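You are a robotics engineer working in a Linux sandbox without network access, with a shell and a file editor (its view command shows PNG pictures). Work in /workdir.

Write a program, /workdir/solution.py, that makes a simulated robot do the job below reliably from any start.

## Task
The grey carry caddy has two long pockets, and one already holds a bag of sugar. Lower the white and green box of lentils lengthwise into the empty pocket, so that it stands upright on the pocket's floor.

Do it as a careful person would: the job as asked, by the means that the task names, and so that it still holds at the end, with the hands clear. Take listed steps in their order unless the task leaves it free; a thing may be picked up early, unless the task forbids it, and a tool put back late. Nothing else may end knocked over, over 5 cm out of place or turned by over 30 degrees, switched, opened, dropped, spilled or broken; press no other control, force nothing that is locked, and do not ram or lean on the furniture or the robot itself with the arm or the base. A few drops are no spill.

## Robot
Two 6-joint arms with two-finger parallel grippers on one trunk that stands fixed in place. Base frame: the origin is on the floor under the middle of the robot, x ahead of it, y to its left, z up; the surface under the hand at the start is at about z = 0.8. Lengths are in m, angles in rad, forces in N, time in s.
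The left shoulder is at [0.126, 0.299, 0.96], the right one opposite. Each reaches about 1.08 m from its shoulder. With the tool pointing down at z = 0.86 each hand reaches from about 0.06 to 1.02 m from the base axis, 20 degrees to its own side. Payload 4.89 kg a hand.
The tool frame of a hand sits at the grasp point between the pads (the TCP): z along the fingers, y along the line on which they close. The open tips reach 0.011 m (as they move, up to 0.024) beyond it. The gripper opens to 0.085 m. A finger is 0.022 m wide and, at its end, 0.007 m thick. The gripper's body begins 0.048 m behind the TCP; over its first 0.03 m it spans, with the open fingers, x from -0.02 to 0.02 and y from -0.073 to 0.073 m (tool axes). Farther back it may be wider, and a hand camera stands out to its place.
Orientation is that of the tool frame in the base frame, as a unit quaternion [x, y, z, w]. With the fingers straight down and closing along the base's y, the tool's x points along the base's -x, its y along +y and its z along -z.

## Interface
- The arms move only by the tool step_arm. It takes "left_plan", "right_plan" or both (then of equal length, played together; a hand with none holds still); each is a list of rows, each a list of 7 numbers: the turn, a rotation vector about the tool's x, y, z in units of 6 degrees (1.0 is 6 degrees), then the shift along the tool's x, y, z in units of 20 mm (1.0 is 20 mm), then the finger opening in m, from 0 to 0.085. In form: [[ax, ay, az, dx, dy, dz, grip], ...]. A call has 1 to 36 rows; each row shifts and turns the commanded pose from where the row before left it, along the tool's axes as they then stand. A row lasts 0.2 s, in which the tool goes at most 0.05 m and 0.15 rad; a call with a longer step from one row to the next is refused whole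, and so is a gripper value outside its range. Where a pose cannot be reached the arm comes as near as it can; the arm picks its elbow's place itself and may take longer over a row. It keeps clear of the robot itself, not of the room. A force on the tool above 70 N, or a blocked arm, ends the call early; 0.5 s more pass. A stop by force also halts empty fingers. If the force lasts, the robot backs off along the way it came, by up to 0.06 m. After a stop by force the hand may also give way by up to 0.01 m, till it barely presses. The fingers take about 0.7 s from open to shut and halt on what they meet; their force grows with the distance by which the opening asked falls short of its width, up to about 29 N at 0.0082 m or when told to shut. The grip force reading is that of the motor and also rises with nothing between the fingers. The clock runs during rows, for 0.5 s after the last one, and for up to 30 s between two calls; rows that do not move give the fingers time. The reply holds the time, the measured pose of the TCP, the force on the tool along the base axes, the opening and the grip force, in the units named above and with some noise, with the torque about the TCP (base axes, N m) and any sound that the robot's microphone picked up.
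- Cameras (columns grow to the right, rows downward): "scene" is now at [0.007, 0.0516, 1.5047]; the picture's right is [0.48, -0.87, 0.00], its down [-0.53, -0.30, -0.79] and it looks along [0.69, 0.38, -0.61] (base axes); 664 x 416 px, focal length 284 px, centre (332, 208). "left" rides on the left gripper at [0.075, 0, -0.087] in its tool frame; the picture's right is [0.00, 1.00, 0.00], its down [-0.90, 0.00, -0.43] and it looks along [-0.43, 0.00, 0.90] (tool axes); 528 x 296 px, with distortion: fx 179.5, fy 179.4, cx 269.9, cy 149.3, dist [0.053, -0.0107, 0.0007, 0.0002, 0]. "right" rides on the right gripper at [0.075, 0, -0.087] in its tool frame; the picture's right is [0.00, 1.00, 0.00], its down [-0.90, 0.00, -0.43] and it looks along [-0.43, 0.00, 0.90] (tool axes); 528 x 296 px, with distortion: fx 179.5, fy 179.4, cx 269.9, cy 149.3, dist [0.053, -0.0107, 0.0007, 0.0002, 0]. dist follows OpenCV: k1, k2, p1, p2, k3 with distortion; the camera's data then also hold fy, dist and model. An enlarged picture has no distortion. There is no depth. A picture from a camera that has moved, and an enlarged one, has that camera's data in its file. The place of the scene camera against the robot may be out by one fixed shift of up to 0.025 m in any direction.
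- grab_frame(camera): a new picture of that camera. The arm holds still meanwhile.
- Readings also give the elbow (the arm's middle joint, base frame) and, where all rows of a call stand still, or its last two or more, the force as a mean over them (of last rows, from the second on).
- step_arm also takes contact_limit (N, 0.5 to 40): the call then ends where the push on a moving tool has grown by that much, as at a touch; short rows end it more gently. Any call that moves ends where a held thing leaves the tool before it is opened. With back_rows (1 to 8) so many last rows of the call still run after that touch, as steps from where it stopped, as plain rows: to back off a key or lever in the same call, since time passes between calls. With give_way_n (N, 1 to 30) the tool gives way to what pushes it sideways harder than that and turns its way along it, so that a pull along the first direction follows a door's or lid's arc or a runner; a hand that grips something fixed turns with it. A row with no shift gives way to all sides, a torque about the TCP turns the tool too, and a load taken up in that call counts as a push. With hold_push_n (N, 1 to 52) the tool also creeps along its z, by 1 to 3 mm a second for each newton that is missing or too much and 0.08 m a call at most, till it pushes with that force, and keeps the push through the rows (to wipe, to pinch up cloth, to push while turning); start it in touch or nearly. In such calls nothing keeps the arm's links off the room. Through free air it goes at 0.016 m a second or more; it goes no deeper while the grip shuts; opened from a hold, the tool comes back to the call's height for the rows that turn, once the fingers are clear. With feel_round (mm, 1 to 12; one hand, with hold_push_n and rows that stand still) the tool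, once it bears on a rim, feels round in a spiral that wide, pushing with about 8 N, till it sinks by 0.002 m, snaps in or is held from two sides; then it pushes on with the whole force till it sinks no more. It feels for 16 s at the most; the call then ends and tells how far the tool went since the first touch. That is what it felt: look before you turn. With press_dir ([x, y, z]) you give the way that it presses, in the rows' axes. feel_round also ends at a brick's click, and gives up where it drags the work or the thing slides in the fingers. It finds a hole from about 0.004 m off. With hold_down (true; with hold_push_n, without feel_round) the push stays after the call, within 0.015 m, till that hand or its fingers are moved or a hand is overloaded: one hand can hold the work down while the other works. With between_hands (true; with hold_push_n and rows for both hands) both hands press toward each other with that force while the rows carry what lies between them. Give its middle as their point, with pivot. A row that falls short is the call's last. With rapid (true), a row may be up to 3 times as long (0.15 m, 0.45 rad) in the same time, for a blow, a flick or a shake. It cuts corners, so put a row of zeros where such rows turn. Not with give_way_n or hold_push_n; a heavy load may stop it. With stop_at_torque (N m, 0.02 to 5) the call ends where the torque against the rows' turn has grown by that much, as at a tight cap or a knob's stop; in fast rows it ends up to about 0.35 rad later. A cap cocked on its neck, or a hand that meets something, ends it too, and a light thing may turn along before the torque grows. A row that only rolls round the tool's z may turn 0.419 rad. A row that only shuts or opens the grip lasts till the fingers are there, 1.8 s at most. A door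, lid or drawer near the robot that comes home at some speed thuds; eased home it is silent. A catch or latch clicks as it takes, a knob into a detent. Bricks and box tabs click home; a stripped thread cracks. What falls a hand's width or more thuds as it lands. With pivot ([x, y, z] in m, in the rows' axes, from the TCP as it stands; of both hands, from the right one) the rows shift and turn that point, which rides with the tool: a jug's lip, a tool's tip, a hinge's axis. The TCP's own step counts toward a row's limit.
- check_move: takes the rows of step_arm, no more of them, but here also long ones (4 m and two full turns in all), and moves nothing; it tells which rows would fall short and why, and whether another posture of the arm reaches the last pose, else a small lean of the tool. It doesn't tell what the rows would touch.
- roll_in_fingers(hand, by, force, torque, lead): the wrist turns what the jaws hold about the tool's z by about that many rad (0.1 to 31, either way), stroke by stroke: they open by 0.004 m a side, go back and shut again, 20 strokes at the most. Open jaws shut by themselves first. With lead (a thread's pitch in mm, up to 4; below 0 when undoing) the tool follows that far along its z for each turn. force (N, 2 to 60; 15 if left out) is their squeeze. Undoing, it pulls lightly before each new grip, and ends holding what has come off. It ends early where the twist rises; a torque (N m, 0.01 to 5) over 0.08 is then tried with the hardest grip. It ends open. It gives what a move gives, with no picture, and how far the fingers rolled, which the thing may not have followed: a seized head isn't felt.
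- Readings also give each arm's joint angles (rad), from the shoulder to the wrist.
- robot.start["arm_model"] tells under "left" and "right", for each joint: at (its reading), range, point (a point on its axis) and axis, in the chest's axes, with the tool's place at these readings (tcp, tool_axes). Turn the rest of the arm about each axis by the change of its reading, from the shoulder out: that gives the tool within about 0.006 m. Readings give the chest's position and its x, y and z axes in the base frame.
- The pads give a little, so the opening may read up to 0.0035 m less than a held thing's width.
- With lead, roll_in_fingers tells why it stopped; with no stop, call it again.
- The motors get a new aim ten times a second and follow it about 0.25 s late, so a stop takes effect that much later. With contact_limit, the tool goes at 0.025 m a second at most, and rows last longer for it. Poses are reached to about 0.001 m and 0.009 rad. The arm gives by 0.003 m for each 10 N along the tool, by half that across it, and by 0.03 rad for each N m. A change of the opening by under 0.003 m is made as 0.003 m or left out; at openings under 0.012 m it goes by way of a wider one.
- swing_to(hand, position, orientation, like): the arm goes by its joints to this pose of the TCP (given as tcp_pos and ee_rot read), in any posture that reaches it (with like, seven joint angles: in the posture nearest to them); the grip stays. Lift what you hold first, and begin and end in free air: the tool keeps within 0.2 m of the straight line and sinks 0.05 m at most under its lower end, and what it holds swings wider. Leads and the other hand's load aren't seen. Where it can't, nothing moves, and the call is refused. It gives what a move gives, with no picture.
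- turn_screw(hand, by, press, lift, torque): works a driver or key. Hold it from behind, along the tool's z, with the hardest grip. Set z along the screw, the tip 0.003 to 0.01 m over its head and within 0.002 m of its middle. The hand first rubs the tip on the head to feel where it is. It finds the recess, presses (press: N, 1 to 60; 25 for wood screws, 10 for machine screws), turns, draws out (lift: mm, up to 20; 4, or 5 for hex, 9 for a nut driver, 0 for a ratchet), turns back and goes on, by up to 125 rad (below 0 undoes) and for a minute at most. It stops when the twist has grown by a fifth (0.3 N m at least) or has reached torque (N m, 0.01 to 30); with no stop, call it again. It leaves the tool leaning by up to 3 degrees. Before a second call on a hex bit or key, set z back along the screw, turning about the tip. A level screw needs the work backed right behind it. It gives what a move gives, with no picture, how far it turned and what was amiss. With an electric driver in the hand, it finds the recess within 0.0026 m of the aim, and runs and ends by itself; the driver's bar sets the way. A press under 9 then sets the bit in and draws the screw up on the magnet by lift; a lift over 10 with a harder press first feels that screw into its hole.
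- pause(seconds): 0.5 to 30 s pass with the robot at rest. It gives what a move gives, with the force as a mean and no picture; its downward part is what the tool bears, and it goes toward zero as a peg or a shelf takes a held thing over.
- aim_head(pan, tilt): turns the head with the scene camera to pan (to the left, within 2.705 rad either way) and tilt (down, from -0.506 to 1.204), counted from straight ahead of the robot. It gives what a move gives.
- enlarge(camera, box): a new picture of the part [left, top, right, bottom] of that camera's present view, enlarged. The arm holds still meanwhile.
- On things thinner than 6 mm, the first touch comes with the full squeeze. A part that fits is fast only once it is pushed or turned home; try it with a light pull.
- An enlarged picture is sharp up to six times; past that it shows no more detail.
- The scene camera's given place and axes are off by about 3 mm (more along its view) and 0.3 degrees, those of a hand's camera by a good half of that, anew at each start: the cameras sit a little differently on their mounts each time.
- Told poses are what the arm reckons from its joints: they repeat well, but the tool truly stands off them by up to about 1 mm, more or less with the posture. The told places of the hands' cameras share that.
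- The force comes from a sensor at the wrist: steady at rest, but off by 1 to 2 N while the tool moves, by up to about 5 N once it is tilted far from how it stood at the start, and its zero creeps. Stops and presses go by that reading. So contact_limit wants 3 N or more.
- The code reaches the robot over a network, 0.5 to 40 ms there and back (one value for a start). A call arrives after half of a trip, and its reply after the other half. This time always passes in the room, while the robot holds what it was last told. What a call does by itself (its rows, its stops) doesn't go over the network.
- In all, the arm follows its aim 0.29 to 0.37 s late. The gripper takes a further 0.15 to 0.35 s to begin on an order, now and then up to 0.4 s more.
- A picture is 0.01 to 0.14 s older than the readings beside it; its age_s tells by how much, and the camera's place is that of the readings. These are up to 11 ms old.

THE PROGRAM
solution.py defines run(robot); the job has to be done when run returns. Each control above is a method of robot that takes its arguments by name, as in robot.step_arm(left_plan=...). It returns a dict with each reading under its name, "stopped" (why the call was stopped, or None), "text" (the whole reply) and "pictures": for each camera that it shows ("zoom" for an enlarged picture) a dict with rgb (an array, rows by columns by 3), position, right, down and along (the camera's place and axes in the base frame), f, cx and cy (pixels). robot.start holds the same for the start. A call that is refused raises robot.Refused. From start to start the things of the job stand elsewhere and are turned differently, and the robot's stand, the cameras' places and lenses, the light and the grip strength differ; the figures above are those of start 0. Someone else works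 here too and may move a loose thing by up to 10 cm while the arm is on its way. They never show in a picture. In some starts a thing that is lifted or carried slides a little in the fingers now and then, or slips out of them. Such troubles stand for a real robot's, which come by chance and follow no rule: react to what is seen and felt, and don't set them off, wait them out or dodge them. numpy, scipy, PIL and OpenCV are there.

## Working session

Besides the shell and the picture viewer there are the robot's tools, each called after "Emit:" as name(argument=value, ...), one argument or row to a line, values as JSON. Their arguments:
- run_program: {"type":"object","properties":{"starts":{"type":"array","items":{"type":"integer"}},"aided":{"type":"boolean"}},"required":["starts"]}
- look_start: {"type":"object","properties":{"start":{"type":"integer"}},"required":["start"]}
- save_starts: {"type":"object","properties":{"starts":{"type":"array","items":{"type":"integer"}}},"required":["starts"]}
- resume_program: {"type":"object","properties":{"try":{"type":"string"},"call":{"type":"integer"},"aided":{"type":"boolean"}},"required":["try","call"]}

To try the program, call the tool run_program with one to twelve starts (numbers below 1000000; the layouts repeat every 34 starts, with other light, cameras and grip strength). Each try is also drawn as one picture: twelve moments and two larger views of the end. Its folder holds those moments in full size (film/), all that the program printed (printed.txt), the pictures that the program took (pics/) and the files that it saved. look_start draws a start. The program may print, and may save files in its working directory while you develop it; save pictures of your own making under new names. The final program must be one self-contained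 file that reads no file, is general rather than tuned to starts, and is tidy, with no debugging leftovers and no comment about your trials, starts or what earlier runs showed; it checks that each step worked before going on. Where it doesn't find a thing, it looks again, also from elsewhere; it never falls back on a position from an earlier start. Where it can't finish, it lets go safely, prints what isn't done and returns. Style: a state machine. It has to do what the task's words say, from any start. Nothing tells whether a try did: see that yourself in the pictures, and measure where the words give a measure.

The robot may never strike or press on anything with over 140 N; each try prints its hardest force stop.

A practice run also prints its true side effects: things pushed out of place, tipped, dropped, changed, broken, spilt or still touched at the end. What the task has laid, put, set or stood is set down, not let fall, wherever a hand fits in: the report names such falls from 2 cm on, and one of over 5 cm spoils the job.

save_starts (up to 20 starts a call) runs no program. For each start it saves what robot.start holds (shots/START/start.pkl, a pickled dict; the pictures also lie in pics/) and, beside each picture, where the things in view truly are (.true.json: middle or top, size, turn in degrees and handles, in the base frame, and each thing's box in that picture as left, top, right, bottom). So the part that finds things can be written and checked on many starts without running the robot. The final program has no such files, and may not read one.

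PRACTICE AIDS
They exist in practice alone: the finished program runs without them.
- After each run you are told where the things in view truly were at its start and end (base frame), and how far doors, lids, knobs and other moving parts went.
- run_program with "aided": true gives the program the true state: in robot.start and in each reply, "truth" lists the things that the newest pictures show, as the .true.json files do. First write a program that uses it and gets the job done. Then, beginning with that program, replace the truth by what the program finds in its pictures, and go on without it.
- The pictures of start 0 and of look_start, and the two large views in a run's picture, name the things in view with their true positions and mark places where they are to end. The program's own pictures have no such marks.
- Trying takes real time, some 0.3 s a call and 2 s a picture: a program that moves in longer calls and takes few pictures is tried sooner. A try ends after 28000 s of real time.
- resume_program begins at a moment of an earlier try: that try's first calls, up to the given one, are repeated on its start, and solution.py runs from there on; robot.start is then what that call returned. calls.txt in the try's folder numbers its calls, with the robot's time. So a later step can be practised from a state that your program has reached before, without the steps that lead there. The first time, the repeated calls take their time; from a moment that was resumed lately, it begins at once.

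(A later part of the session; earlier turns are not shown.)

```bash
cd /workdir && ls && ls dev && cat dev/mk.sh && wc -l dev/p*.py && cat dev/p1_head.py dev/p2_arm.py
```

```text
__pycache__
dev
ov.py
pics
runs
shots
solution.py
start0
aid_job.py
base.py
data.py
ex1.py
ex2.py
ex3.py
face.py
kin.py
layouts.pkl
lib.py
mk.sh
p1_head.py
p2_arm.py
p3_vision.py
p4_plan.py
p5_job.py
sub.py
sum.py
t1.py
t10.py
t11.py
t12.py
t2.py
t3.py
t4.py
t5.py
t6.py
t7.py
t8.py
t9.py
tail.py
tri.py
tri2.py
x1.py
cd /workdir; cat dev/p1_head.py dev/p2_arm.py dev/p3_vision.py dev/p4_plan.py dev/p5_job.py $@ > solution.py; python -m py_compile solution.py && wc -l solution.py
  119 dev/p1_head.py
  148 dev/p2_arm.py
  349 dev/p3_vision.py
  135 dev/p4_plan.py
  323 dev/p5_job.py
 1074 total
"""Stand the box of lentils in the empty pocket of the carry caddy.

The hand cameras find box and caddy by fitting models of them to the pictures.
One hand takes the box by an upper corner, leaning along its length. That
lengthens the arm's reach and keeps the hand clear of the caddy's handle.
Lengths are in m and angles in rad; a pose is a pair (position, axes).
"""
from collections import namedtuple
from functools import partial
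from itertools import product

import cv2
import numpy as np
from scipy.ndimage import uniform_filter1d
from scipy.spatial.transform import Rotation

UP = np.array([0.0, 0.0, 1.0])
TABLE = 0.8

# The box, from the middle of its foot: x along its width, y across, z up.
BOX_X, BOX_Y = 0.055, 0.0225
SHOULDER, BOX_TOP = 0.149, 0.170
MOUTH_X, MOUTH_Y = 0.0515, 0.018

# The caddy, from the middle of its foot: x along the pockets, y across, z up.
RIM_X, RIM_Y, RIM_Z = 0.182, 0.131, 0.119
FOOT_X, FOOT_Y, FLOOR_Z = 0.163, 0.109, 0.004
HANDLE_X, HANDLE_Y, HANDLE_Z = 0.096, 0.006, 0.204
PLATE_X, PLATE_Z = 0.171, 0.110
SPOT_X, SPOT_Y = 0.085, 0.070

# The hand.
OPEN, SHUT, HELD_WIDTH = 0.085, 0.0, 0.0473
CAMERA = np.array([0.075, 0.0, -0.087])
GRIP_DEPTH, GRIP_Z = 0.030, 0.139
TRAVEL_Z = TABLE + 0.33

Pose = namedtuple("Pose", "p R")
TABLE_FRAME = Pose(UP * TABLE, np.eye(3))


class Trouble(Exception):
    """A step did not go as it should."""


class NoWay(Trouble):
    """The arm cannot get to where a step needs it."""


# ---------------------------------------------------------------- geometry

def heading(yaw):
    return np.array([np.cos(yaw), np.sin(yaw), 0.0])


def turn(axis, angle):
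    return Rotation.from_rotvec(np.multiply.outer(angle, axis)).as_matrix()


def wrap(angle, period=2 * np.pi):
    return (angle + period / 2) % period - period / 2


def yaw_of(vector):
    return np.arctan2(vector[1], vector[0])


def compose(a, b):
    return Pose(a.p + a.R @ b.p, a.R @ b.R)


def invert(a):
    return Pose(-a.R.T @ a.p, a.R.T)


def placed(pose, points):
    return np.asarray(points) @ pose.R.T + pose.p


def shifted(pose, shift):
    return Pose(pose.p + shift, pose.R)


def at_height(pose, z):
    return shifted(pose, UP * (z - pose.p[2]))


def moved(pose, x=0.0, y=0.0, z=0.0, yaw=0.0):
    """A pose shifted and turned in its own axes."""
    return compose(pose, Pose(np.array([x, y, z]), turn(UP, yaw)))


def reversed_end(pose):
    """The same box or caddy, reckoned from its other end."""
    return Pose(pose.p, pose.R * [-1, -1, 1])


def leaning(frame, back, height, lean, aside=0.0):
    """A tool pose behind and above a frame, the fingers leaning toward its x."""
    axes = turn([0, 1, 0], -lean) * [-1, 1, -1]
    return compose(frame, Pose(np.array([-back, aside, height]), axes))


def between(a, b, shares, long_way=False):
    """Poses on the straight way from a to b."""
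    spin = Rotation.from_matrix(a.R.T @ b.R).as_rotvec()
    if long_way:
        spin = spin * (1 - 2 * np.pi / max(np.linalg.norm(spin), 1e-6))
    return [Pose(a.p + s * (b.p - a.p), a.R @ turn(spin, s)) for s in shares]


def distance(a, b):
    return np.linalg.norm(a.p - b.p)


def angle_between(a, b):
    return Rotation.from_matrix(a.R.T @ b.R).magnitude()


# -------------------------------------------------------------------- arms

class Arm:
    """One arm: its readings, its reach and its moves."""

    def __init__(self, robot, name, readings):
        self.robot, self.name, self.readings = robot, name, readings
        self.side = 1 if name == "left" else -1
        self.grip = OPEN
        model = readings["arm_model"][name]
        points, axes = np.array(model["point"]), np.array(model["axis"])
        self.base = points[0] + readings["chest position"]
        self.upper = np.linalg.norm(np.cross(points[3] - points[1], axes[1]))
        self.fore = np.linalg.norm(np.cross(points[4] - points[3], axes[1]))
        self.offset = (points[5] - points[0]) @ axes[1]
        self.wrist = abs((points[6] - points[5]) @ axes[5])
        self.hand = (model["tcp"] - points[5]) @ np.array(model["tool_axes"])[2]
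        self.range = np.delete(model["range"], 2, axis=0)

    def reading(self, what):
        return np.array(self.readings[f"{self.name}_{what}"])

    @property
    def pose(self):
        return Pose(self.reading("tcp_pos"), Rotation.from_quat(self.reading("ee_rot")).as_matrix())

    @property
    def opening(self):
        return float(self.reading("opening"))

    def joints(self, pose, spare=0.0):
        """Joint angles for a pose with the elbow up, or None if it is not reached with that angle to spare."""
        wrist = pose.p - self.hand * pose.R[:, 2]
        centre = wrist - self.base
        radius = np.hypot(centre[0], centre[1])
        from_other_arm = np.hypot(*(wrist - self.base * [1, -1, 1])[:2])
        if min(radius - 0.19, np.hypot(*wrist[:2]) - 0.2, from_other_arm - 0.27) < 0.3 * spare:
            return None
        swing = yaw_of(centre) - np.arcsin(self.offset / radius)
        axes = turn(UP, -swing) @ pose.R * [-1, 1, -1]
        pitch = np.arctan2(axes[0, 2], axes[2, 2])
        sway = -np.arcsin(np.clip(axes[1, 2], -1, 1))
        roll = np.arctan2(axes[1, 0], axes[1, 1])
        out = centre @ heading(swing) - self.wrist * np.cos(pitch)
        up = centre[2] + self.wrist * np.sin(pitch)
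        a, b = self.upper, self.fore
        elbow = np.arccos(np.clip((out ** 2 + up ** 2 - a * a - b * b) / (2 * a * b), -1, 1))
        shoulder = np.arctan2(out, up) - np.arctan2(b * np.sin(elbow), a + b * np.cos(elbow))
        q = np.array([-self.side * swing, shoulder, elbow, shoulder + elbow - pitch,
                      np.pi / 2 + self.side * sway, self.side * roll])
        room = min((q - self.range[:, 0]).min() - 0.02, (self.range[:, 1] - q).min() - 0.02,
                   (elbow - 0.2) / 2, 2.75 - elbow, 1.35 - abs(sway))
        return q if room > spare else None

    def way(self, start, goal, step=0.045, twist=0.14, spare=0.0):
        """Eased row poses from start to goal that the joints can follow, or None."""
        angle = angle_between(start, goal)
        for long_way in (False, True):
            span = max(distance(start, goal) / step,
                       (2 * np.pi - angle if long_way else angle) / twist)
            pace = np.ones(int(np.ceil(span)) + 2)
            pace[[0, -1]] = 0.5
            poses = between(start, goal, np.cumsum(pace) / pace.sum(), long_way)
            joints = [self.joints(pose, spare) for pose in poses]
            if all(q is not None for q in joints) and np.abs(np.diff(joints, axis=0)).max() < 1:
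                return poses
            if angle < 1:
                break
        return None

    def can_follow(self, route, spare=0.1):
        return (all(self.joints(pose, spare) is not None for pose in route)
                and all(self.way(a, b, spare=spare) for a, b in zip(route, route[1:])))

    def rows(self, start, poses):
        rows = []
        for before, pose in zip([start] + poses, poses):
            step = compose(invert(before), pose)
            spin = Rotation.from_matrix(step.R).as_rotvec(degrees=True)
            rows.append([float(v) for v in (*spin / 6, *step.p / 0.02, self.grip)])
        return rows

    def call(self, control, **arguments):
        try:
            reply = getattr(self.robot, control)(**arguments)
        except self.robot.Refused as refusal:
            raise NoWay(str(refusal)) from refusal
        self.readings.update(reply)
        return reply

    def follow(self, poses, **options):
        """Play row poses. Returns why the arm stopped early, or None."""
        rows = self.rows(self.pose, poses)
        for first in range(0, len(rows), 36):
            reply = self.call("step_arm", **{self.name + "_plan": rows[first:first + 36]}, **options)
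            if reply["stopped"]:
                return reply["stopped"]
        return None

    def try_move(self, goal, step=0.045, twist=0.14, **options):
        """Go straight to a pose. Returns why the arm stopped early, or None."""
        poses = self.way(self.pose, goal, step, twist)
        if poses is None:
            raise NoWay(f"the {self.name} arm has no straight way to {goal.p.round(3)}")
        return self.follow(poses, **options)

    def move(self, goal, **options):
        """Go straight to a pose and make sure of having arrived."""
        for _ in range(2):
            stopped = self.try_move(goal, **options)
            if stopped:
                raise Trouble(stopped)
            if distance(self.pose, goal) < 0.003 and angle_between(self.pose, goal) < 0.03:
                return
        raise NoWay(f"the {self.name} hand fell short of {goal.p.round(3)}")

    def rise(self):
        """Go up to the travelling height, as steeply as the arm's reach allows."""
        lack = TRAVEL_Z - self.pose.p[2]
        if lack > 0.01:
            outward = heading(yaw_of(self.pose.p - self.base))
            goals = [shifted(self.pose, UP * lack + outward * out) for out in (0, -0.04, 0.04, -0.1, 0.1)]
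            self.move(next((goal for goal in goals if self.way(self.pose, goal)), goals[0]))

    def travel(self, goal):
        """Take the empty hand to a pose, passing above the things on the table."""
        self.rise()
        above = shifted(goal, UP * max(0.0, TRAVEL_Z - goal.p[2]))
        if self.way(self.pose, above) is None:
            like = self.joints(above)
            if like is None:
                raise NoWay(f"the {self.name} arm does not reach {above.p.round(3)}")
            self.call("swing_to", hand=self.name, position=above.p.tolist(),
                      orientation=Rotation.from_matrix(above.R).as_quat().tolist(),
                      like=np.insert(like, 2, 0.0).tolist())
        self.move(above)
        if above.p[2] > goal.p[2]:
            self.move(goal)

        self.grip = opening
        self.follow([self.pose] * 2)

    def view(self):
        picture = self.call("grab_frame", camera=self.name)["pictures"][self.name]
        return View(picture, [placed(self.pose, part) for part in gripper_parts(self.opening)])
```

```bash
cd /workdir && cat dev/p3_vision.py
```

```text
# ------------------------------------------------------------------ vision

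WHITE, GREEN, DARK, GREY, WOOD = range(5)
BINS = 8
EDGE_FLOOR = (0.45, 0.33, 0.22)

Fit = namedtuple("Fit", "pose score")


def ramp(value, zero, one):
    return np.clip((value - zero) / (one - zero), 0, 1)


def sample(maps, layer, u, v):
    """Bilinear look-up in a stack of maps."""
    _, height, width = maps.shape
    u, v = np.clip(u, 0, width - 1.001), np.clip(v, 0, height - 1.001)
    col, row = u.astype(np.int32), v.astype(np.int32)
    a, b = u - col, v - row
    flat, at = maps.ravel(), (layer * height + row) * width + col
    return ((flat[at] * (1 - a) + flat[at + 1] * a) * (1 - b)
            + (flat[at + width] * (1 - a) + flat[at + width + 1] * a) * b)


def block(xs, ys, zs):
    return np.array([[x, y, z] for x in xs for y in ys for z in zs])


def gripper_parts(opening):
    """Convex pieces that cover the gripper, in the tool's axes."""
    parts = [block((-0.038, 0.038), (-0.04, 0.04), (-0.075, -0.06))]
    for side in (-1, 1):
        inner = side * opening / 2
        tip = 0.025 - 1.8 * opening ** 2
        parts.append(block((-0.012, 0.012), (inner - side * 0.001, inner + side * 0.012), (tip - 0.04, tip)))
        parts.append(np.vstack([
            block((-0.02, 0.02), (inner - side * 0.002, inner + side * 0.032), [tip - 0.044]),
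            block((-0.014, 0.014), [inner + side * 0.012], [tip - 0.028]),
            block((-0.02, 0.02), (side * 0.005, side * 0.07), [-0.08])]))
    return parts


class View:
    """A picture made ready for fitting: maps of colours and of oriented edges."""

    def __init__(self, picture, hidden=()):
        self.origin = np.array(picture["position"], float)
        self.axes = np.array([picture["right"], picture["down"], picture["along"]], float)
        self.f, self.cx, self.cy = picture["f"], picture["cx"] - 0.5, picture["cy"] - 0.5
        rgb = np.asarray(picture["rgb"], np.float32)
        seen = np.ones(rgb.shape[:2], np.float32)
        if "dist" in picture:
            lens = np.array([[self.f, 0, self.cx], [0, picture["fy"], self.cy], [0, 0, 1]])
            plain = np.array([[self.f, 0, self.cx], [0, self.f, self.cy], [0, 0, 1]])
            maps = cv2.initUndistortRectifyMap(lens, np.array(picture["dist"], float), None, plain,
                                               seen.shape[::-1], cv2.CV_32FC1)
            rgb = cv2.remap(rgb, *maps, cv2.INTER_LINEAR, borderMode=cv2.BORDER_REPLICATE)
            seen = cv2.remap(seen, *maps, cv2.INTER_NEAREST)
        for part in hidden:
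            cv2.fillConvexPoly(seen, self.hull(part), 0)
        self.seen = cv2.erode(seen, np.ones((5, 5)), borderValue=0)

        log = np.log(cv2.GaussianBlur(rgb, (0, 0), 0.8) + 8)
        self.light, red, self.yellow = log.mean(2), log[..., 0] - log[..., 1], log[..., 1] - log[..., 2]
        level = self.light - np.median(self.light[self.seen > 0])
        neutral = ramp(red, 0.36, 0.2) * ramp(red, -0.3, -0.15) * ramp(np.abs(self.yellow - 0.05), 0.32, 0.18)
        colours = [neutral * ramp(level, -0.2, 0.35),
                   ramp(red, -0.1, -0.3) * ramp(np.abs(self.yellow - 0.04), 0.36, 0.2),
                   ramp(level, 0.3, -0.3) * ramp(red, 0.42, 0.28),
                   neutral * ramp(level, -1.1, -0.7) * ramp(level, 1.0, 0.7),
                   ramp(red, 0.15, 0.3) * ramp(self.yellow, 0.02, 0.15)]
        self.colours = np.array([(2 * c - 1) * self.seen for c in colours], np.float32)

        channels = np.dstack([self.light, 1.5 * red, self.yellow])
        gx, gy = (cv2.Sobel(channels, cv2.CV_32F, *order, scale=1 / 8) for order in ((1, 0), (0, 1)))
        across = np.array([np.linalg.norm(gx * np.cos(a) + gy * np.sin(a), axis=2)
                           for a in np.arange(BINS) * np.pi / BINS], np.float32)
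        peak = cv2.dilate(across.max(0), np.ones((5, 5)))
        edges = np.maximum(across - np.roll(across, BINS // 2, 0), 0) / (peak + 0.03) * self.seen
        self.edges = []
        for size, floor in zip((5, 3, 1), EDGE_FLOOR):
            wide = [cv2.GaussianBlur(cv2.dilate(e, np.ones((size, size))), (0, 0), 0.3 + 0.3 * size) for e in edges]
            self.edges.append((np.array(wide) - floor) * self.seen)

    def project(self, points):
        local = (np.asarray(points) - self.origin) @ self.axes.T
        return local[..., :2] / np.maximum(local[..., 2:], 1e-3) * self.f + (self.cx, self.cy)

    def hull(self, points):
        ahead = points[(points - self.origin) @ self.axes[2] > 0.005]
        return cv2.convexHull(self.project(ahead).round().astype(np.int32))

    def cover(self, points):
        """Let what lies behind a held thing agree mildly with any fit."""
        behind = cv2.fillConvexPoly(np.zeros(self.seen.shape, np.uint8), self.hull(points), 1) > 0
        self.colours[:, behind] = 0.5
        for edges in self.edges:
            edges[:, behind] = 0.1

    def read(self, layer, points):
        """A map's values at the pixels on which points fall."""
        uv = self.project(points)
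        return sample(layer[None], 0, uv[..., 0], uv[..., 1])


class Shape:
    """Sample points on a thing's edges and coloured faces, with the sides they are seen from."""

    def __init__(self, spacing):
        self.spacing, self.lines, self.spots = spacing, [], []

    def shares(self, a, b):
        count = max(1, round(np.linalg.norm(np.subtract(b, a)) / self.spacing))
        return (np.arange(count) + 0.5) / count

    def line(self, a, b, one=UP, other=UP, crease=1.0):
        """An edge between two faces. It counts by crease where both of them are seen."""
        a, run = np.array(a, float), np.subtract(b, a)
        shares, length = self.shares(a, b), np.linalg.norm(run)
        self.lines += [(*a + s * run, *run / length, *one, *other, crease, length / len(shares)) for s in shares]

    def patch(self, corner, first, second, normal, colour, weight=1.0):
        """A parallelogram of one colour, given by a corner and its two neighbours."""
        corner = np.array(corner, float)
        u, v = first - corner, second - corner
        points = [corner + s * u + t * v for s in self.shares(corner, first) for t in self.shares(corner, second)]
        area = weight * np.linalg.norm(np.cross(u, v)) / len(points)
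        self.spots += [(*point, *normal, colour, area) for point in points]

    def shell(self, rings):
        """The edges of an open-topped body, from its outlines at rising heights."""
        rings = np.array(rings, float)
        onward = np.roll(rings, -1, axis=1)
        walls = np.cross(onward[:-1] - rings[:-1], rings[1:] - rings[:-1])
        walls /= np.linalg.norm(walls, axis=2, keepdims=True)
        for k in range(rings.shape[1]):
            self.line(rings[0, k], onward[0, k], walls[0, k], -UP, 0.5)
            self.line(rings[-1, k], onward[-1, k], walls[-1, k], UP, 1.0)
            for j in range(len(walls)):
                self.line(rings[j, k], rings[j + 1, k], walls[j, k], walls[j, k - 1], 0.0)
                if j:
                    self.line(rings[j, k], onward[j, k], walls[j, k], walls[j - 1, k], 0.0)

    def finish(self, above=-1.0):
        self.lines, self.spots = (np.array([row for row in rows if row[2] > above], np.float32)
                                  for rows in (self.lines, self.spots))
        return self

    def score(self, view, places, axes, level):
        """How well each of many poses agrees with a view; what is not seen counts nothing."""
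        rotation = (view.axes @ axes).astype(np.float32)
        shift = ((places - view.origin) @ view.axes.T).astype(np.float32)[:, :, None]
        eye = np.einsum("kij,ki->kj", axes, view.origin - places).astype(np.float32)

        def image(points):
            local = rotation @ points.T + shift
            depth = np.maximum(local[:, 2], 0.01)
            return local[:, 0] / depth, local[:, 1] / depth, depth

        def facing(points, normals):
            return eye @ normals.T - (points * normals).sum(1)

        def pixel(x, y):
            return x * view.f + view.cx, y * view.f + view.cy

        points, runs = self.lines[:, :3], self.lines[:, 3:6]
        x, y, depth = image(points)
        run = rotation @ runs.T
        dx, dy = run[:, 0] - x * run[:, 2], run[:, 1] - y * run[:, 2]
        bins = np.round(np.arctan2(dx, -dy) * (BINS / np.pi)).astype(np.int32) % BINS
        one, other = facing(points, self.lines[:, 6:9]) > 0, facing(points, self.lines[:, 9:12]) > 0
        weight = ((one ^ other) + (one & other) * self.lines[:, 12]) * self.lines[:, 13]
        weight *= np.hypot(dx, dy) / np.hypot(1, np.hypot(x, y))
        edges = (weight * sample(view.edges[level], bins, *pixel(x, y))).sum(1) / (weight.sum(1) + 1e-9)

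        points = self.spots[:, :3]
        x, y, depth = image(points)
        weight = np.maximum(facing(points, self.spots[:, 3:6]), 0) * self.spots[:, 7]
        colours = weight * sample(view.colours, self.spots[:, 6].astype(np.int32), *pixel(x, y))
        return edges + 0.3 * colours.sum(1) / (weight.sum(1) + 1e-9)

    def scores(self, views, places, axes, level):
        return np.concatenate([
            sum(self.score(view, places[k:k + 2000], axes[k:k + 2000], level) for view in views)
            for k in range(0, len(places), 2000)])


def outline(x, y, z, radius=0.0):
    """A level rectangle, counter-clockwise, with its corners rounded."""
    angles = np.linspace(0, np.pi / 2, 3) if radius else [0.0]
    return [(sx * (x - radius), sy * (y - radius), z) + radius * heading(a + k * np.pi / 2)
            for k, (sx, sy) in enumerate(((1, 1), (-1, 1), (-1, -1), (1, -1))) for a in angles]


def box_shape(spacing, above=-1.0):
    shape = Shape(spacing)
    shape.shell([outline(BOX_X, BOX_Y, 0), outline(BOX_X + 0.001, BOX_Y + 0.001, SHOULDER / 2),
                 outline(BOX_X, BOX_Y, SHOULDER), outline(MOUTH_X, MOUTH_Y, BOX_TOP)])
    for s in (-1, 1):
        y, x, front, side = -s * BOX_Y, s * BOX_X, (0, -s, 0), (s, 0, 0)
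        shape.line((-x, y, 0.066), (-s * 0.014, y, 0.066), front, front)
        shape.patch((-s * 0.051, y, 0.006), (-s * 0.019, y, 0.006), (-s * 0.051, y, 0.06), front, GREEN, 3)
        shape.patch((-0.051, y, 0.072), (0.051, y, 0.072), (-0.051, y, 0.162), front, WHITE)
        shape.patch((x, -0.018, 0.02), (x, 0.018, 0.02), (x, -0.018, 0.162), side, WHITE)
    shape.patch((-0.046, -0.012, BOX_TOP), (0.046, -0.012, BOX_TOP), (-0.046, 0.012, BOX_TOP), UP, DARK)
    return shape.finish(above)


def caddy_shape(spacing):
    shape = Shape(spacing)
    shape.shell([outline(FOOT_X, FOOT_Y, 0, 0.028), outline(RIM_X - 0.005, RIM_Y - 0.005, RIM_Z - 0.01, 0.034)])
    shape.lines = [line for line in shape.lines if line[2] < RIM_Z - 0.011]
    for inset in (0, 0.008):
        rim = outline(RIM_X - inset, RIM_Y - inset, RIM_Z, 0.032 - inset)
        for a, b in zip(rim, rim[1:] + rim[:1]):
            shape.line(a, b, crease=0.7 if inset else 1.0)
    for s in (-1, 1):
        y = s * HANDLE_Y
        ridge = [(-PLATE_X, y, PLATE_Z), (-HANDLE_X, y, HANDLE_Z), (HANDLE_X, y, HANDLE_Z), (PLATE_X, y, PLATE_Z)]
        for a, b in zip(ridge, ridge[1:]):
            shape.line(a, b, crease=0.6)
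        shape.patch((s * 0.168, -0.1, 0.015), (s * 0.168, 0.1, 0.015), (s * 0.168, -0.1, 0.1), (s, 0, 0), GREY)
        shape.patch((-0.15, s * 0.118, 0.015), (0.15, s * 0.118, 0.015), (-0.15, s * 0.118, 0.1), (0, s, 0), GREY)
    shape.patch((-0.165, -0.115, RIM_Z), (0.165, -0.115, RIM_Z), (-0.165, 0.115, RIM_Z), UP, GREY)
    return shape.finish()


# A stance is a way to rest on a level surface: the thing's pose over the middle
# of its footprint, and the turn after which it looks the same again.
Stance = namedtuple("Stance", "rest period")
Thing = namedtuple("Thing", "rough fine step twist")

UPRIGHT = Stance(Pose(np.zeros(3), np.eye(3)), np.pi)
ON_ITS_BACK = Stance(Pose(np.array([BOX_TOP / 2, 0, BOX_Y]), np.array([[0, 0, -1.0], [-1, 0, 0], [0, 1, 0]])), 2 * np.pi)
ON_ITS_SIDE = Stance(Pose(np.array([BOX_TOP / 2, 0, BOX_X]), np.array([[0, 0, -1.0], [0, -1, 0], [-1, 0, 0]])), 2 * np.pi)
BOX = Thing(box_shape(0.04), box_shape(0.01), 0.014, np.pi / 12)
BOX_OVER_RIM = Thing(box_shape(0.025, RIM_Z), box_shape(0.01, RIM_Z), 0.01, np.pi / 12)
CADDY = Thing(caddy_shape(0.07), caddy_shape(0.018), 0.018, np.pi / 24)


def resting(stance, plans, height):
    """Places and axes of a thing for rows of (x, y, yaw)."""
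    spin = turn(UP, plans[:, 2])
    return np.column_stack([plans[:, :2], np.full(len(plans), height)]) + spin @ stance.rest.p, spin @ stance.rest.R


def climb(rate, start, steps, rounds):
    """Pattern search for the best rated vector near start."""
    best, steps = np.array(start, float), np.array(steps, float)
    around = np.array(np.meshgrid(*[(0, -1, 1)] * len(best))).reshape(len(best), -1).T
    for _ in range(rounds):
        for _ in range(6):
            rated = rate(best + around * steps)
            best = best + around[rated.argmax()] * steps
            if rated.argmax() == 0:
                break
        steps /= 2
    return best, float(rated.max())


def refine(thing, stance, views, plan, height=TABLE, rough=True):
    """The best fit near (x, y, yaw). Its pose is the frame of the thing's footprint."""
    steps = np.array([thing.step, thing.step, thing.twist])
    for level, share, rounds in ((0, 0.5, 1), (1, 0.25, 1), (2, 0.12, 3))[0 if rough else 1:]:
        plan, score = climb(lambda plans: thing.fine.scores(views, *resting(stance, plans, height), level),
                            plan, steps * share, rounds)
    return Fit(Pose(np.array([*plan[:2], height]), turn(UP, plan[2])), score)


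def search(thing, stance, views, low, high, height=TABLE, step=None, keep=6):
    """The best fit within a rectangle of the table, in any turn."""
    step = step or thing.step
    plans = block(np.arange(low[0], high[0], step), np.arange(low[1], high[1], step),
                  np.arange(0, stance.period - 1e-6, thing.twist))
    for shape, count in ((thing.rough, 1500), (thing.fine, 300)):
        plans = plans[np.argsort(-shape.scores(views, *resting(stance, plans, height), 0))[:count]]
    fits = []
    while len(plans) and len(fits) < keep:
        fits.append(refine(thing, stance, views, plans[0], height))
        apart = np.linalg.norm(plans[:, :2] - plans[0, :2], axis=1) > 2.1 * step
        plans = plans[apart | (np.abs(wrap(plans[:, 2] - plans[0, 2], stance.period)) > 1.5 * thing.twist)]
    return max(fits, key=lambda fit: fit.score)




def search_near(thing, stance, views, pose, reach=0.12, height=TABLE):
    """The best fit near a pose, reckoned from the same end as that pose."""
    fit = search(thing, stance, views, pose.p - reach, pose.p + reach, height, 0.6 * thing.step)
    if stance.period < 2 * np.pi and fit.pose.R[:, 0] @ pose.R[:, 0] < 0:
        return Fit(reversed_end(fit.pose), fit.score)
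    return fit


def still_at(stance, view, footprint):
    """Whether a view shows the box in its place rather than anywhere else nearby."""
    there = refine(BOX, stance, [view], [*footprint.p[:2], yaw_of(footprint.R[:, 0])], rough=False)
    best = search_near(BOX, stance, [view], footprint)
    return distance(there.pose, footprint) < 0.012 and there.score > max(0.1, best.score - 0.08)


def empty_side(view, caddy):
    """The direction from the handle to the empty pocket: the bag is yellower than the caddy."""
    inside = block(np.linspace(-0.12, 0.12, 25), np.linspace(0.035, 0.09, 8), [RIM_Z / 2])
    left, right = (np.median(view.read(view.yellow, placed(caddy, inside * [1, s, 1]))) for s in (1, -1))
    return np.sign(right - left) * caddy.R[:, 1] if abs(right - left) > 0.03 else None


class Label:
    """The print on the held box's narrow side, which shows how the box has slid in the fingers.

    A slide is (along the box, up, pitch about the grasp point); a hold is the tool's pose on the box.
    """
    COLUMNS = 9
    POINTS = block([-BOX_X], np.linspace(-0.016, 0.016, COLUMNS), np.arange(0.004, 0.146, 0.0015))
    BLURS = (2.5, 0.8)

    def __init__(self, view, tool, hold):
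        self.hold = hold
        self.first = {blur: self.marks(view, tool, np.zeros((1, 3)), blur) for blur in self.BLURS}

    def poses(self, slides):
        spin = turn([0, 1, 0], slides[:, 2])
        return self.hold.p + slides[:, [0, 0, 1]] * [1, 0, 1] - spin @ self.hold.p, spin

    def marks(self, view, tool, slides, blur):
        """The print's light and dark bands for each slide, and where they are seen."""
        places, spin = self.poses(slides)
        points = placed(compose(tool, invert(self.hold)), self.POINTS @ spin.transpose(0, 2, 1) + places[:, None])
        points = points.reshape(len(slides), self.COLUMNS, -1, 3)
        light = view.read(cv2.GaussianBlur(view.light, (0, 0), blur), points)
        seen = uniform_filter1d(view.read(view.seen, points), 7) > 0.99
        return ((light - uniform_filter1d(light, 7)) * seen).reshape(len(slides), -1), seen.reshape(len(slides), -1)

    def agreement(self, view, tool, blur, slides):
        (now, seen), (then, was_seen) = self.marks(view, tool, slides, blur), self.first[blur]
        sizes = np.linalg.norm(now * was_seen, axis=1) * np.linalg.norm(then * seen, axis=1)
        return now @ then[0] / (sizes + 1e-6) * np.sqrt((seen & was_seen).sum(1) / max(was_seen.sum(), 1))

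    def follow(self, view, tool):
        """The present hold, or None if the print is not recognised."""
        rough, fine = (partial(self.agreement, view, tool, blur) for blur in self.BLURS)
        steps = np.array([0.004, 0.002, 0.04])
        slides = block(np.arange(-3, 6), np.arange(-15, 4), np.arange(-5, 6)) * steps
        slide, score = max((climb(fine, climb(rough, start, steps / 2, 2)[0], steps / 4, 2)
                            for start in slides[np.argsort(-rough(slides))[:3]]), key=lambda found: found[1])
        places, spin = self.poses(slide[None])
        return compose(invert(Pose(places[0], spin[0])), self.hold) if score > 0.6 else None
```

```bash
cd /workdir && cat dev/p4_plan.py dev/tail.py
```

```text
# ---------------------------------------------------------------- planning

LEANS = np.radians([50, 55, 45, 40, 30, 60])
CARRY_Z = RIM_Z + 0.04
WAIT_X = 0.27
FORK, FORK_DEPTH, FLAP_SLOPE = 0.052, 0.011, 0.12

# box: its pose, with x the way the hand leans. hold: the tool's pose on it. look: where the
# hand views it from. rest: where it may be set on the table. caddy: with x pointing away
# from the hand, or None if the box is only to be stood up or turned for a better grasp.
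Plan = namedtuple("Plan", "arm box hold look rest caddy")


def corner_hold(lean):
    """The tool on an upper corner of the box, as deep as the knuckles allow."""
    inward = (GRIP_DEPTH - (BOX_TOP - GRIP_Z) * np.cos(lean)) / np.sin(lean)
    return leaning(Pose(np.zeros(3), np.eye(3)), MOUTH_X - inward, GRIP_Z, lean)


def spot_in(caddy, empty):
    return moved(caddy, -SPOT_X, np.sign(caddy.R[:, 1] @ empty) * SPOT_Y, FLOOR_Z)


def way_in(caddy, empty):
    """The box's poses: before the pocket, turned aside so that the camera sees past it; over it; in it."""
    spot = spot_in(caddy, empty)
    over = shifted(spot, UP * (CARRY_Z - FLOOR_Z))
    return [moved(over, SPOT_X - WAIT_X, yaw=0.5 * np.sign(caddy.R[:, 1] @ empty)), over, spot]


def caddy_look(caddy):
    return leaning(caddy, 0.29, 0.42, 0.58)


def from_caddy(caddy, points):
    """The distances of points from the caddy's body and from its handle."""
    local = np.abs(placed(invert(caddy), points))
    return [np.linalg.norm(np.maximum(local - size, 0), axis=-1)
            for size in ((RIM_X, RIM_Y, RIM_Z), (0.14, HANDLE_Y, HANDLE_Z))]


def clears_caddy(caddy, tool):
    centres = [CAMERA, (0, 0.045, 0), (0, -0.045, 0), (0, 0.04, -0.06), (0, -0.04, -0.06), (0, 0, -0.16)]
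    radii = (0.045, 0.025, 0.025, 0.045, 0.045, 0.07)
    return np.all(np.minimum(*from_caddy(caddy, placed(tool, centres))) > radii)


def carrying_height(caddy, box):
    """High enough for the rim, and for the handle too if the way to the caddy passes it."""
    way = [pose.p for pose in between(box, moved(caddy, -WAIT_X), np.linspace(0, 1, 20))]
    return CARRY_Z if from_caddy(caddy, way)[1].min() > 0.07 else HANDLE_Z + 0.04


def look_before(arm, footprint, grasp, caddy):
    """A pose from which the hand sees the box and can go on to a grasp, or None."""
    ready = moved(grasp, z=-0.1)
    if not (clears_caddy(caddy, grasp) and clears_caddy(caddy, ready) and arm.can_follow([ready, grasp])):
        return None
    facing = Pose(footprint.p, turn(UP, yaw_of(-grasp.R[:, 0])))
    looks = [leaning(facing, back, 0.34, lean) for back, lean in ((0.073, 0.3), (0.0, 0.0), (0.16, 0.6), (-0.04, 0.0))]
    return next((look for look in looks if arm.can_follow([look, ready])), None)


def plans_to_place(arms, footprint, caddy, empty):
    """Every way to take the standing box straight to the pocket, each with its cost."""
    for arm, end, lean in product(arms, (caddy, reversed_end(caddy)), LEANS):
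        hold = corner_hold(lean)
        route = [compose(pose, hold) for pose in way_in(end, empty)]
        if not arm.can_follow(route):
            continue
        for box in (footprint, reversed_end(footprint)):
            grasp = compose(box, hold)
            look = look_before(arm, footprint, grasp, caddy)
            lifted = shifted(grasp, UP * carrying_height(end, box))
            if look and arm.can_follow([grasp, lifted, route[0]]):
                cost = len(arm.way(lifted, route[0], spare=0.1)) / 10 + 4 * abs(lean - LEANS[0])
                yield cost, Plan(arm, box, hold, look, box, end)


def plans_to_turn(arms, footprint, stance, caddy, empty):
    """Ways to stand the box in its place, turned so that it can then go to the pocket."""
    standing = stance is UPRIGHT
    ends = [footprint, reversed_end(footprint)] if standing else [compose(footprint, stance.rest)]
    for yaw in (0, 0.6, -0.6, 1.2, -1.2)[standing:]:
        turned = moved(footprint, yaw=yaw)
        if not all(any(plans_to_place(arms, moved(turned, yaw=off), caddy, empty)) for off in (-0.1, 0.1)):
            continue
        for arm, box, lean in product(arms, ends, LEANS):
            hold = corner_hold(lean)
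            rest = Pose(footprint.p, turn(UP, yaw + yaw_of(box.R[:, 1]) - np.pi / 2))
            grasp, down = compose(box, hold), compose(rest, hold)
            look = look_before(arm, footprint, grasp, caddy)
            route = [grasp, at_height(grasp, down.p[2] + 0.05), shifted(down, UP * 0.05), down, moved(down, z=-0.08)]
            if look and clears_caddy(caddy, down) and arm.can_follow(route):
                yield abs(yaw) + 2 * abs(lean - 0.7), Plan(arm, box, hold, look, rest, None)


def fork_hold(slant, roll, aside):
    """The tool with one finger in the mouth and one outside the upper face, its middle aside from the lip."""
    axes = turn([1, 0, 0], -slant) * [-roll, roll, -1]
    return Pose(np.array([0, MOUTH_Y, BOX_TOP]) + axes @ [0, roll * aside, FORK_DEPTH], axes)


def tipped(box, angle):
    """The lying box with its mouth raised, turned about the edge of its foot."""
    edge, spin = np.array([0, -BOX_Y, 0]), turn([1, 0, 0], -angle)
    return compose(box, Pose(edge - spin @ edge, spin))


def way_up(box, hold):
    """Tool poses that raise the lying box: hooked on the lower finger, then pinched by its wall.

    Pinched, it hangs just clear of the table and ends upright over the place where it lay.
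    """
    slant, roll = np.arcsin(-hold.R[1, 2]), np.sign(hold.R[1, 1])
    hooked = [compose(tipped(box, angle), fork_hold(slant - angle, roll, FORK / 2))
              for angle in np.linspace(0, slant, 12)]
    pinched = [shifted(compose(tipped(box, angle), fork_hold(-FLAP_SLOPE, roll, 0)),
                       UP * 0.015 + share * box.R[:, 2] * (BOX_TOP / 2 + BOX_Y))
               for share, angle in zip(np.linspace(0, 1, 12), np.linspace(slant + FLAP_SLOPE, np.pi / 2, 12))]
    return hooked, pinched


def plans_to_tip(arms, footprint, caddy):
    """Ways to raise a box that lies on a broad face, where it is too wide for the fingers."""
    box = compose(footprint, ON_ITS_BACK.rest)
    for arm, roll, slant in product(arms, (-1, 1), np.radians([40, 45, 35, 30, 50])):
        hold = fork_hold(slant, roll, FORK / 2 - 0.006)
        hooked, pinched = way_up(box, hold)
        look = look_before(arm, footprint, hooked[0], caddy)
        route = hooked[::11] + pinched[::11] + [moved(pinched[-1], z=-0.07)]
        if look and all(clears_caddy(caddy, pose) for pose in route) and arm.can_follow(route):
            yield 4 * abs(slant - 0.7), Plan(arm, box, hold, look, footprint, None)


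# ---- dev logging
import pickle, builtins, traceback, time
_f=open('notes.txt','w'); LOG=[]; _J=[None]; _tag=['']
def _n(*a): _f.write(' '.join(map(str,a))+'\n'); _f.flush()
def print(*a):
    _n('PRINT',*a); builtins.print(str(a[0])[:60])
def _p(p): return p and f"({p.p[0]:.4f},{p.p[1]:.4f},{p.p[2]:.4f},{np.degrees(yaw_of(p.R[:,1]))-90:.1f})"
def _wrapstate(name):
    f=getattr(Job,name)
    def g(self,*a):
        _J[0]=self;_tag[0]=name;r=self.arms[0].readings
        _n('>>',name,r['clock'],self.plan and f"{self.arm.name} op {self.arm.opening}")
        out=f(self,*a)
        if name=='choose': _n('   plan',self.arm.name,'lean',round(np.degrees(np.arccos(-self.plan.hold.R[2,2]))),_p(self.plan.box),'rest',_p(self.plan.rest),'caddy',_p(self.plan.caddy))
        return out
    setattr(Job,name,g)
for _s in 'survey inspect choose aim approach grasp lift carry lower verify set_down clear_hands give_up leave_caddy let_go tip_up'.split():
    if hasattr(Job,_s): _wrapstate(_s)
_search=search
def search(thing,stance,*a,**k):
    f=_search(thing,stance,*a,**k)
    _n('   fit','caddy' if thing is CADDY else 'box' if thing is BOX else 'top','U' if stance is UPRIGHT else 'B' if stance is ON_ITS_BACK else 'S',_p(f.pose),round(f.score,2));return f
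_follow=Label.follow
def _fo(self,view,tool):
    h=_follow(self,view,tool);_n('   slide',h and ((h.p-self.hold.p)*1000).round(1),h and round(np.degrees(angle_between(h,self.hold)),1));return h
Label.follow=_fo
_td=Job.touch_down
def _t(self,p):
    h=_td(self,p);_n('   touch',round(h*1000,1));return h
Job.touch_down=_t
_call=Arm.call
def _c(self,control,**k):
    r=_call(self,control,**k)
    if r.get('stopped'): _n('   stopped',r['stopped'][:150])
    if control=='grab_frame':
        LOG.append(dict(tag=_tag[0],cam=self.name,pic=dict(r['pictures'][self.name]),truth={t['name']:t for t in r.get('truth',[])},tcp=tuple(self.pose),opening=self.opening))
        for t in r.get('truth',[]):
            if t['name']=='lentils box': _n('   truth',t['centre'],t['yaw'],t['tilt'],t['foot_top_z'],'op',self.opening,'F',self.reading('force'),self.pose.p)
    return r
Arm.call=_c
_run=run
def run(robot):
    try: _run(robot)
    except Exception: _n(traceback.format_exc()); raise
    finally: pickle.dump(LOG,open('log.pkl','wb'))
```

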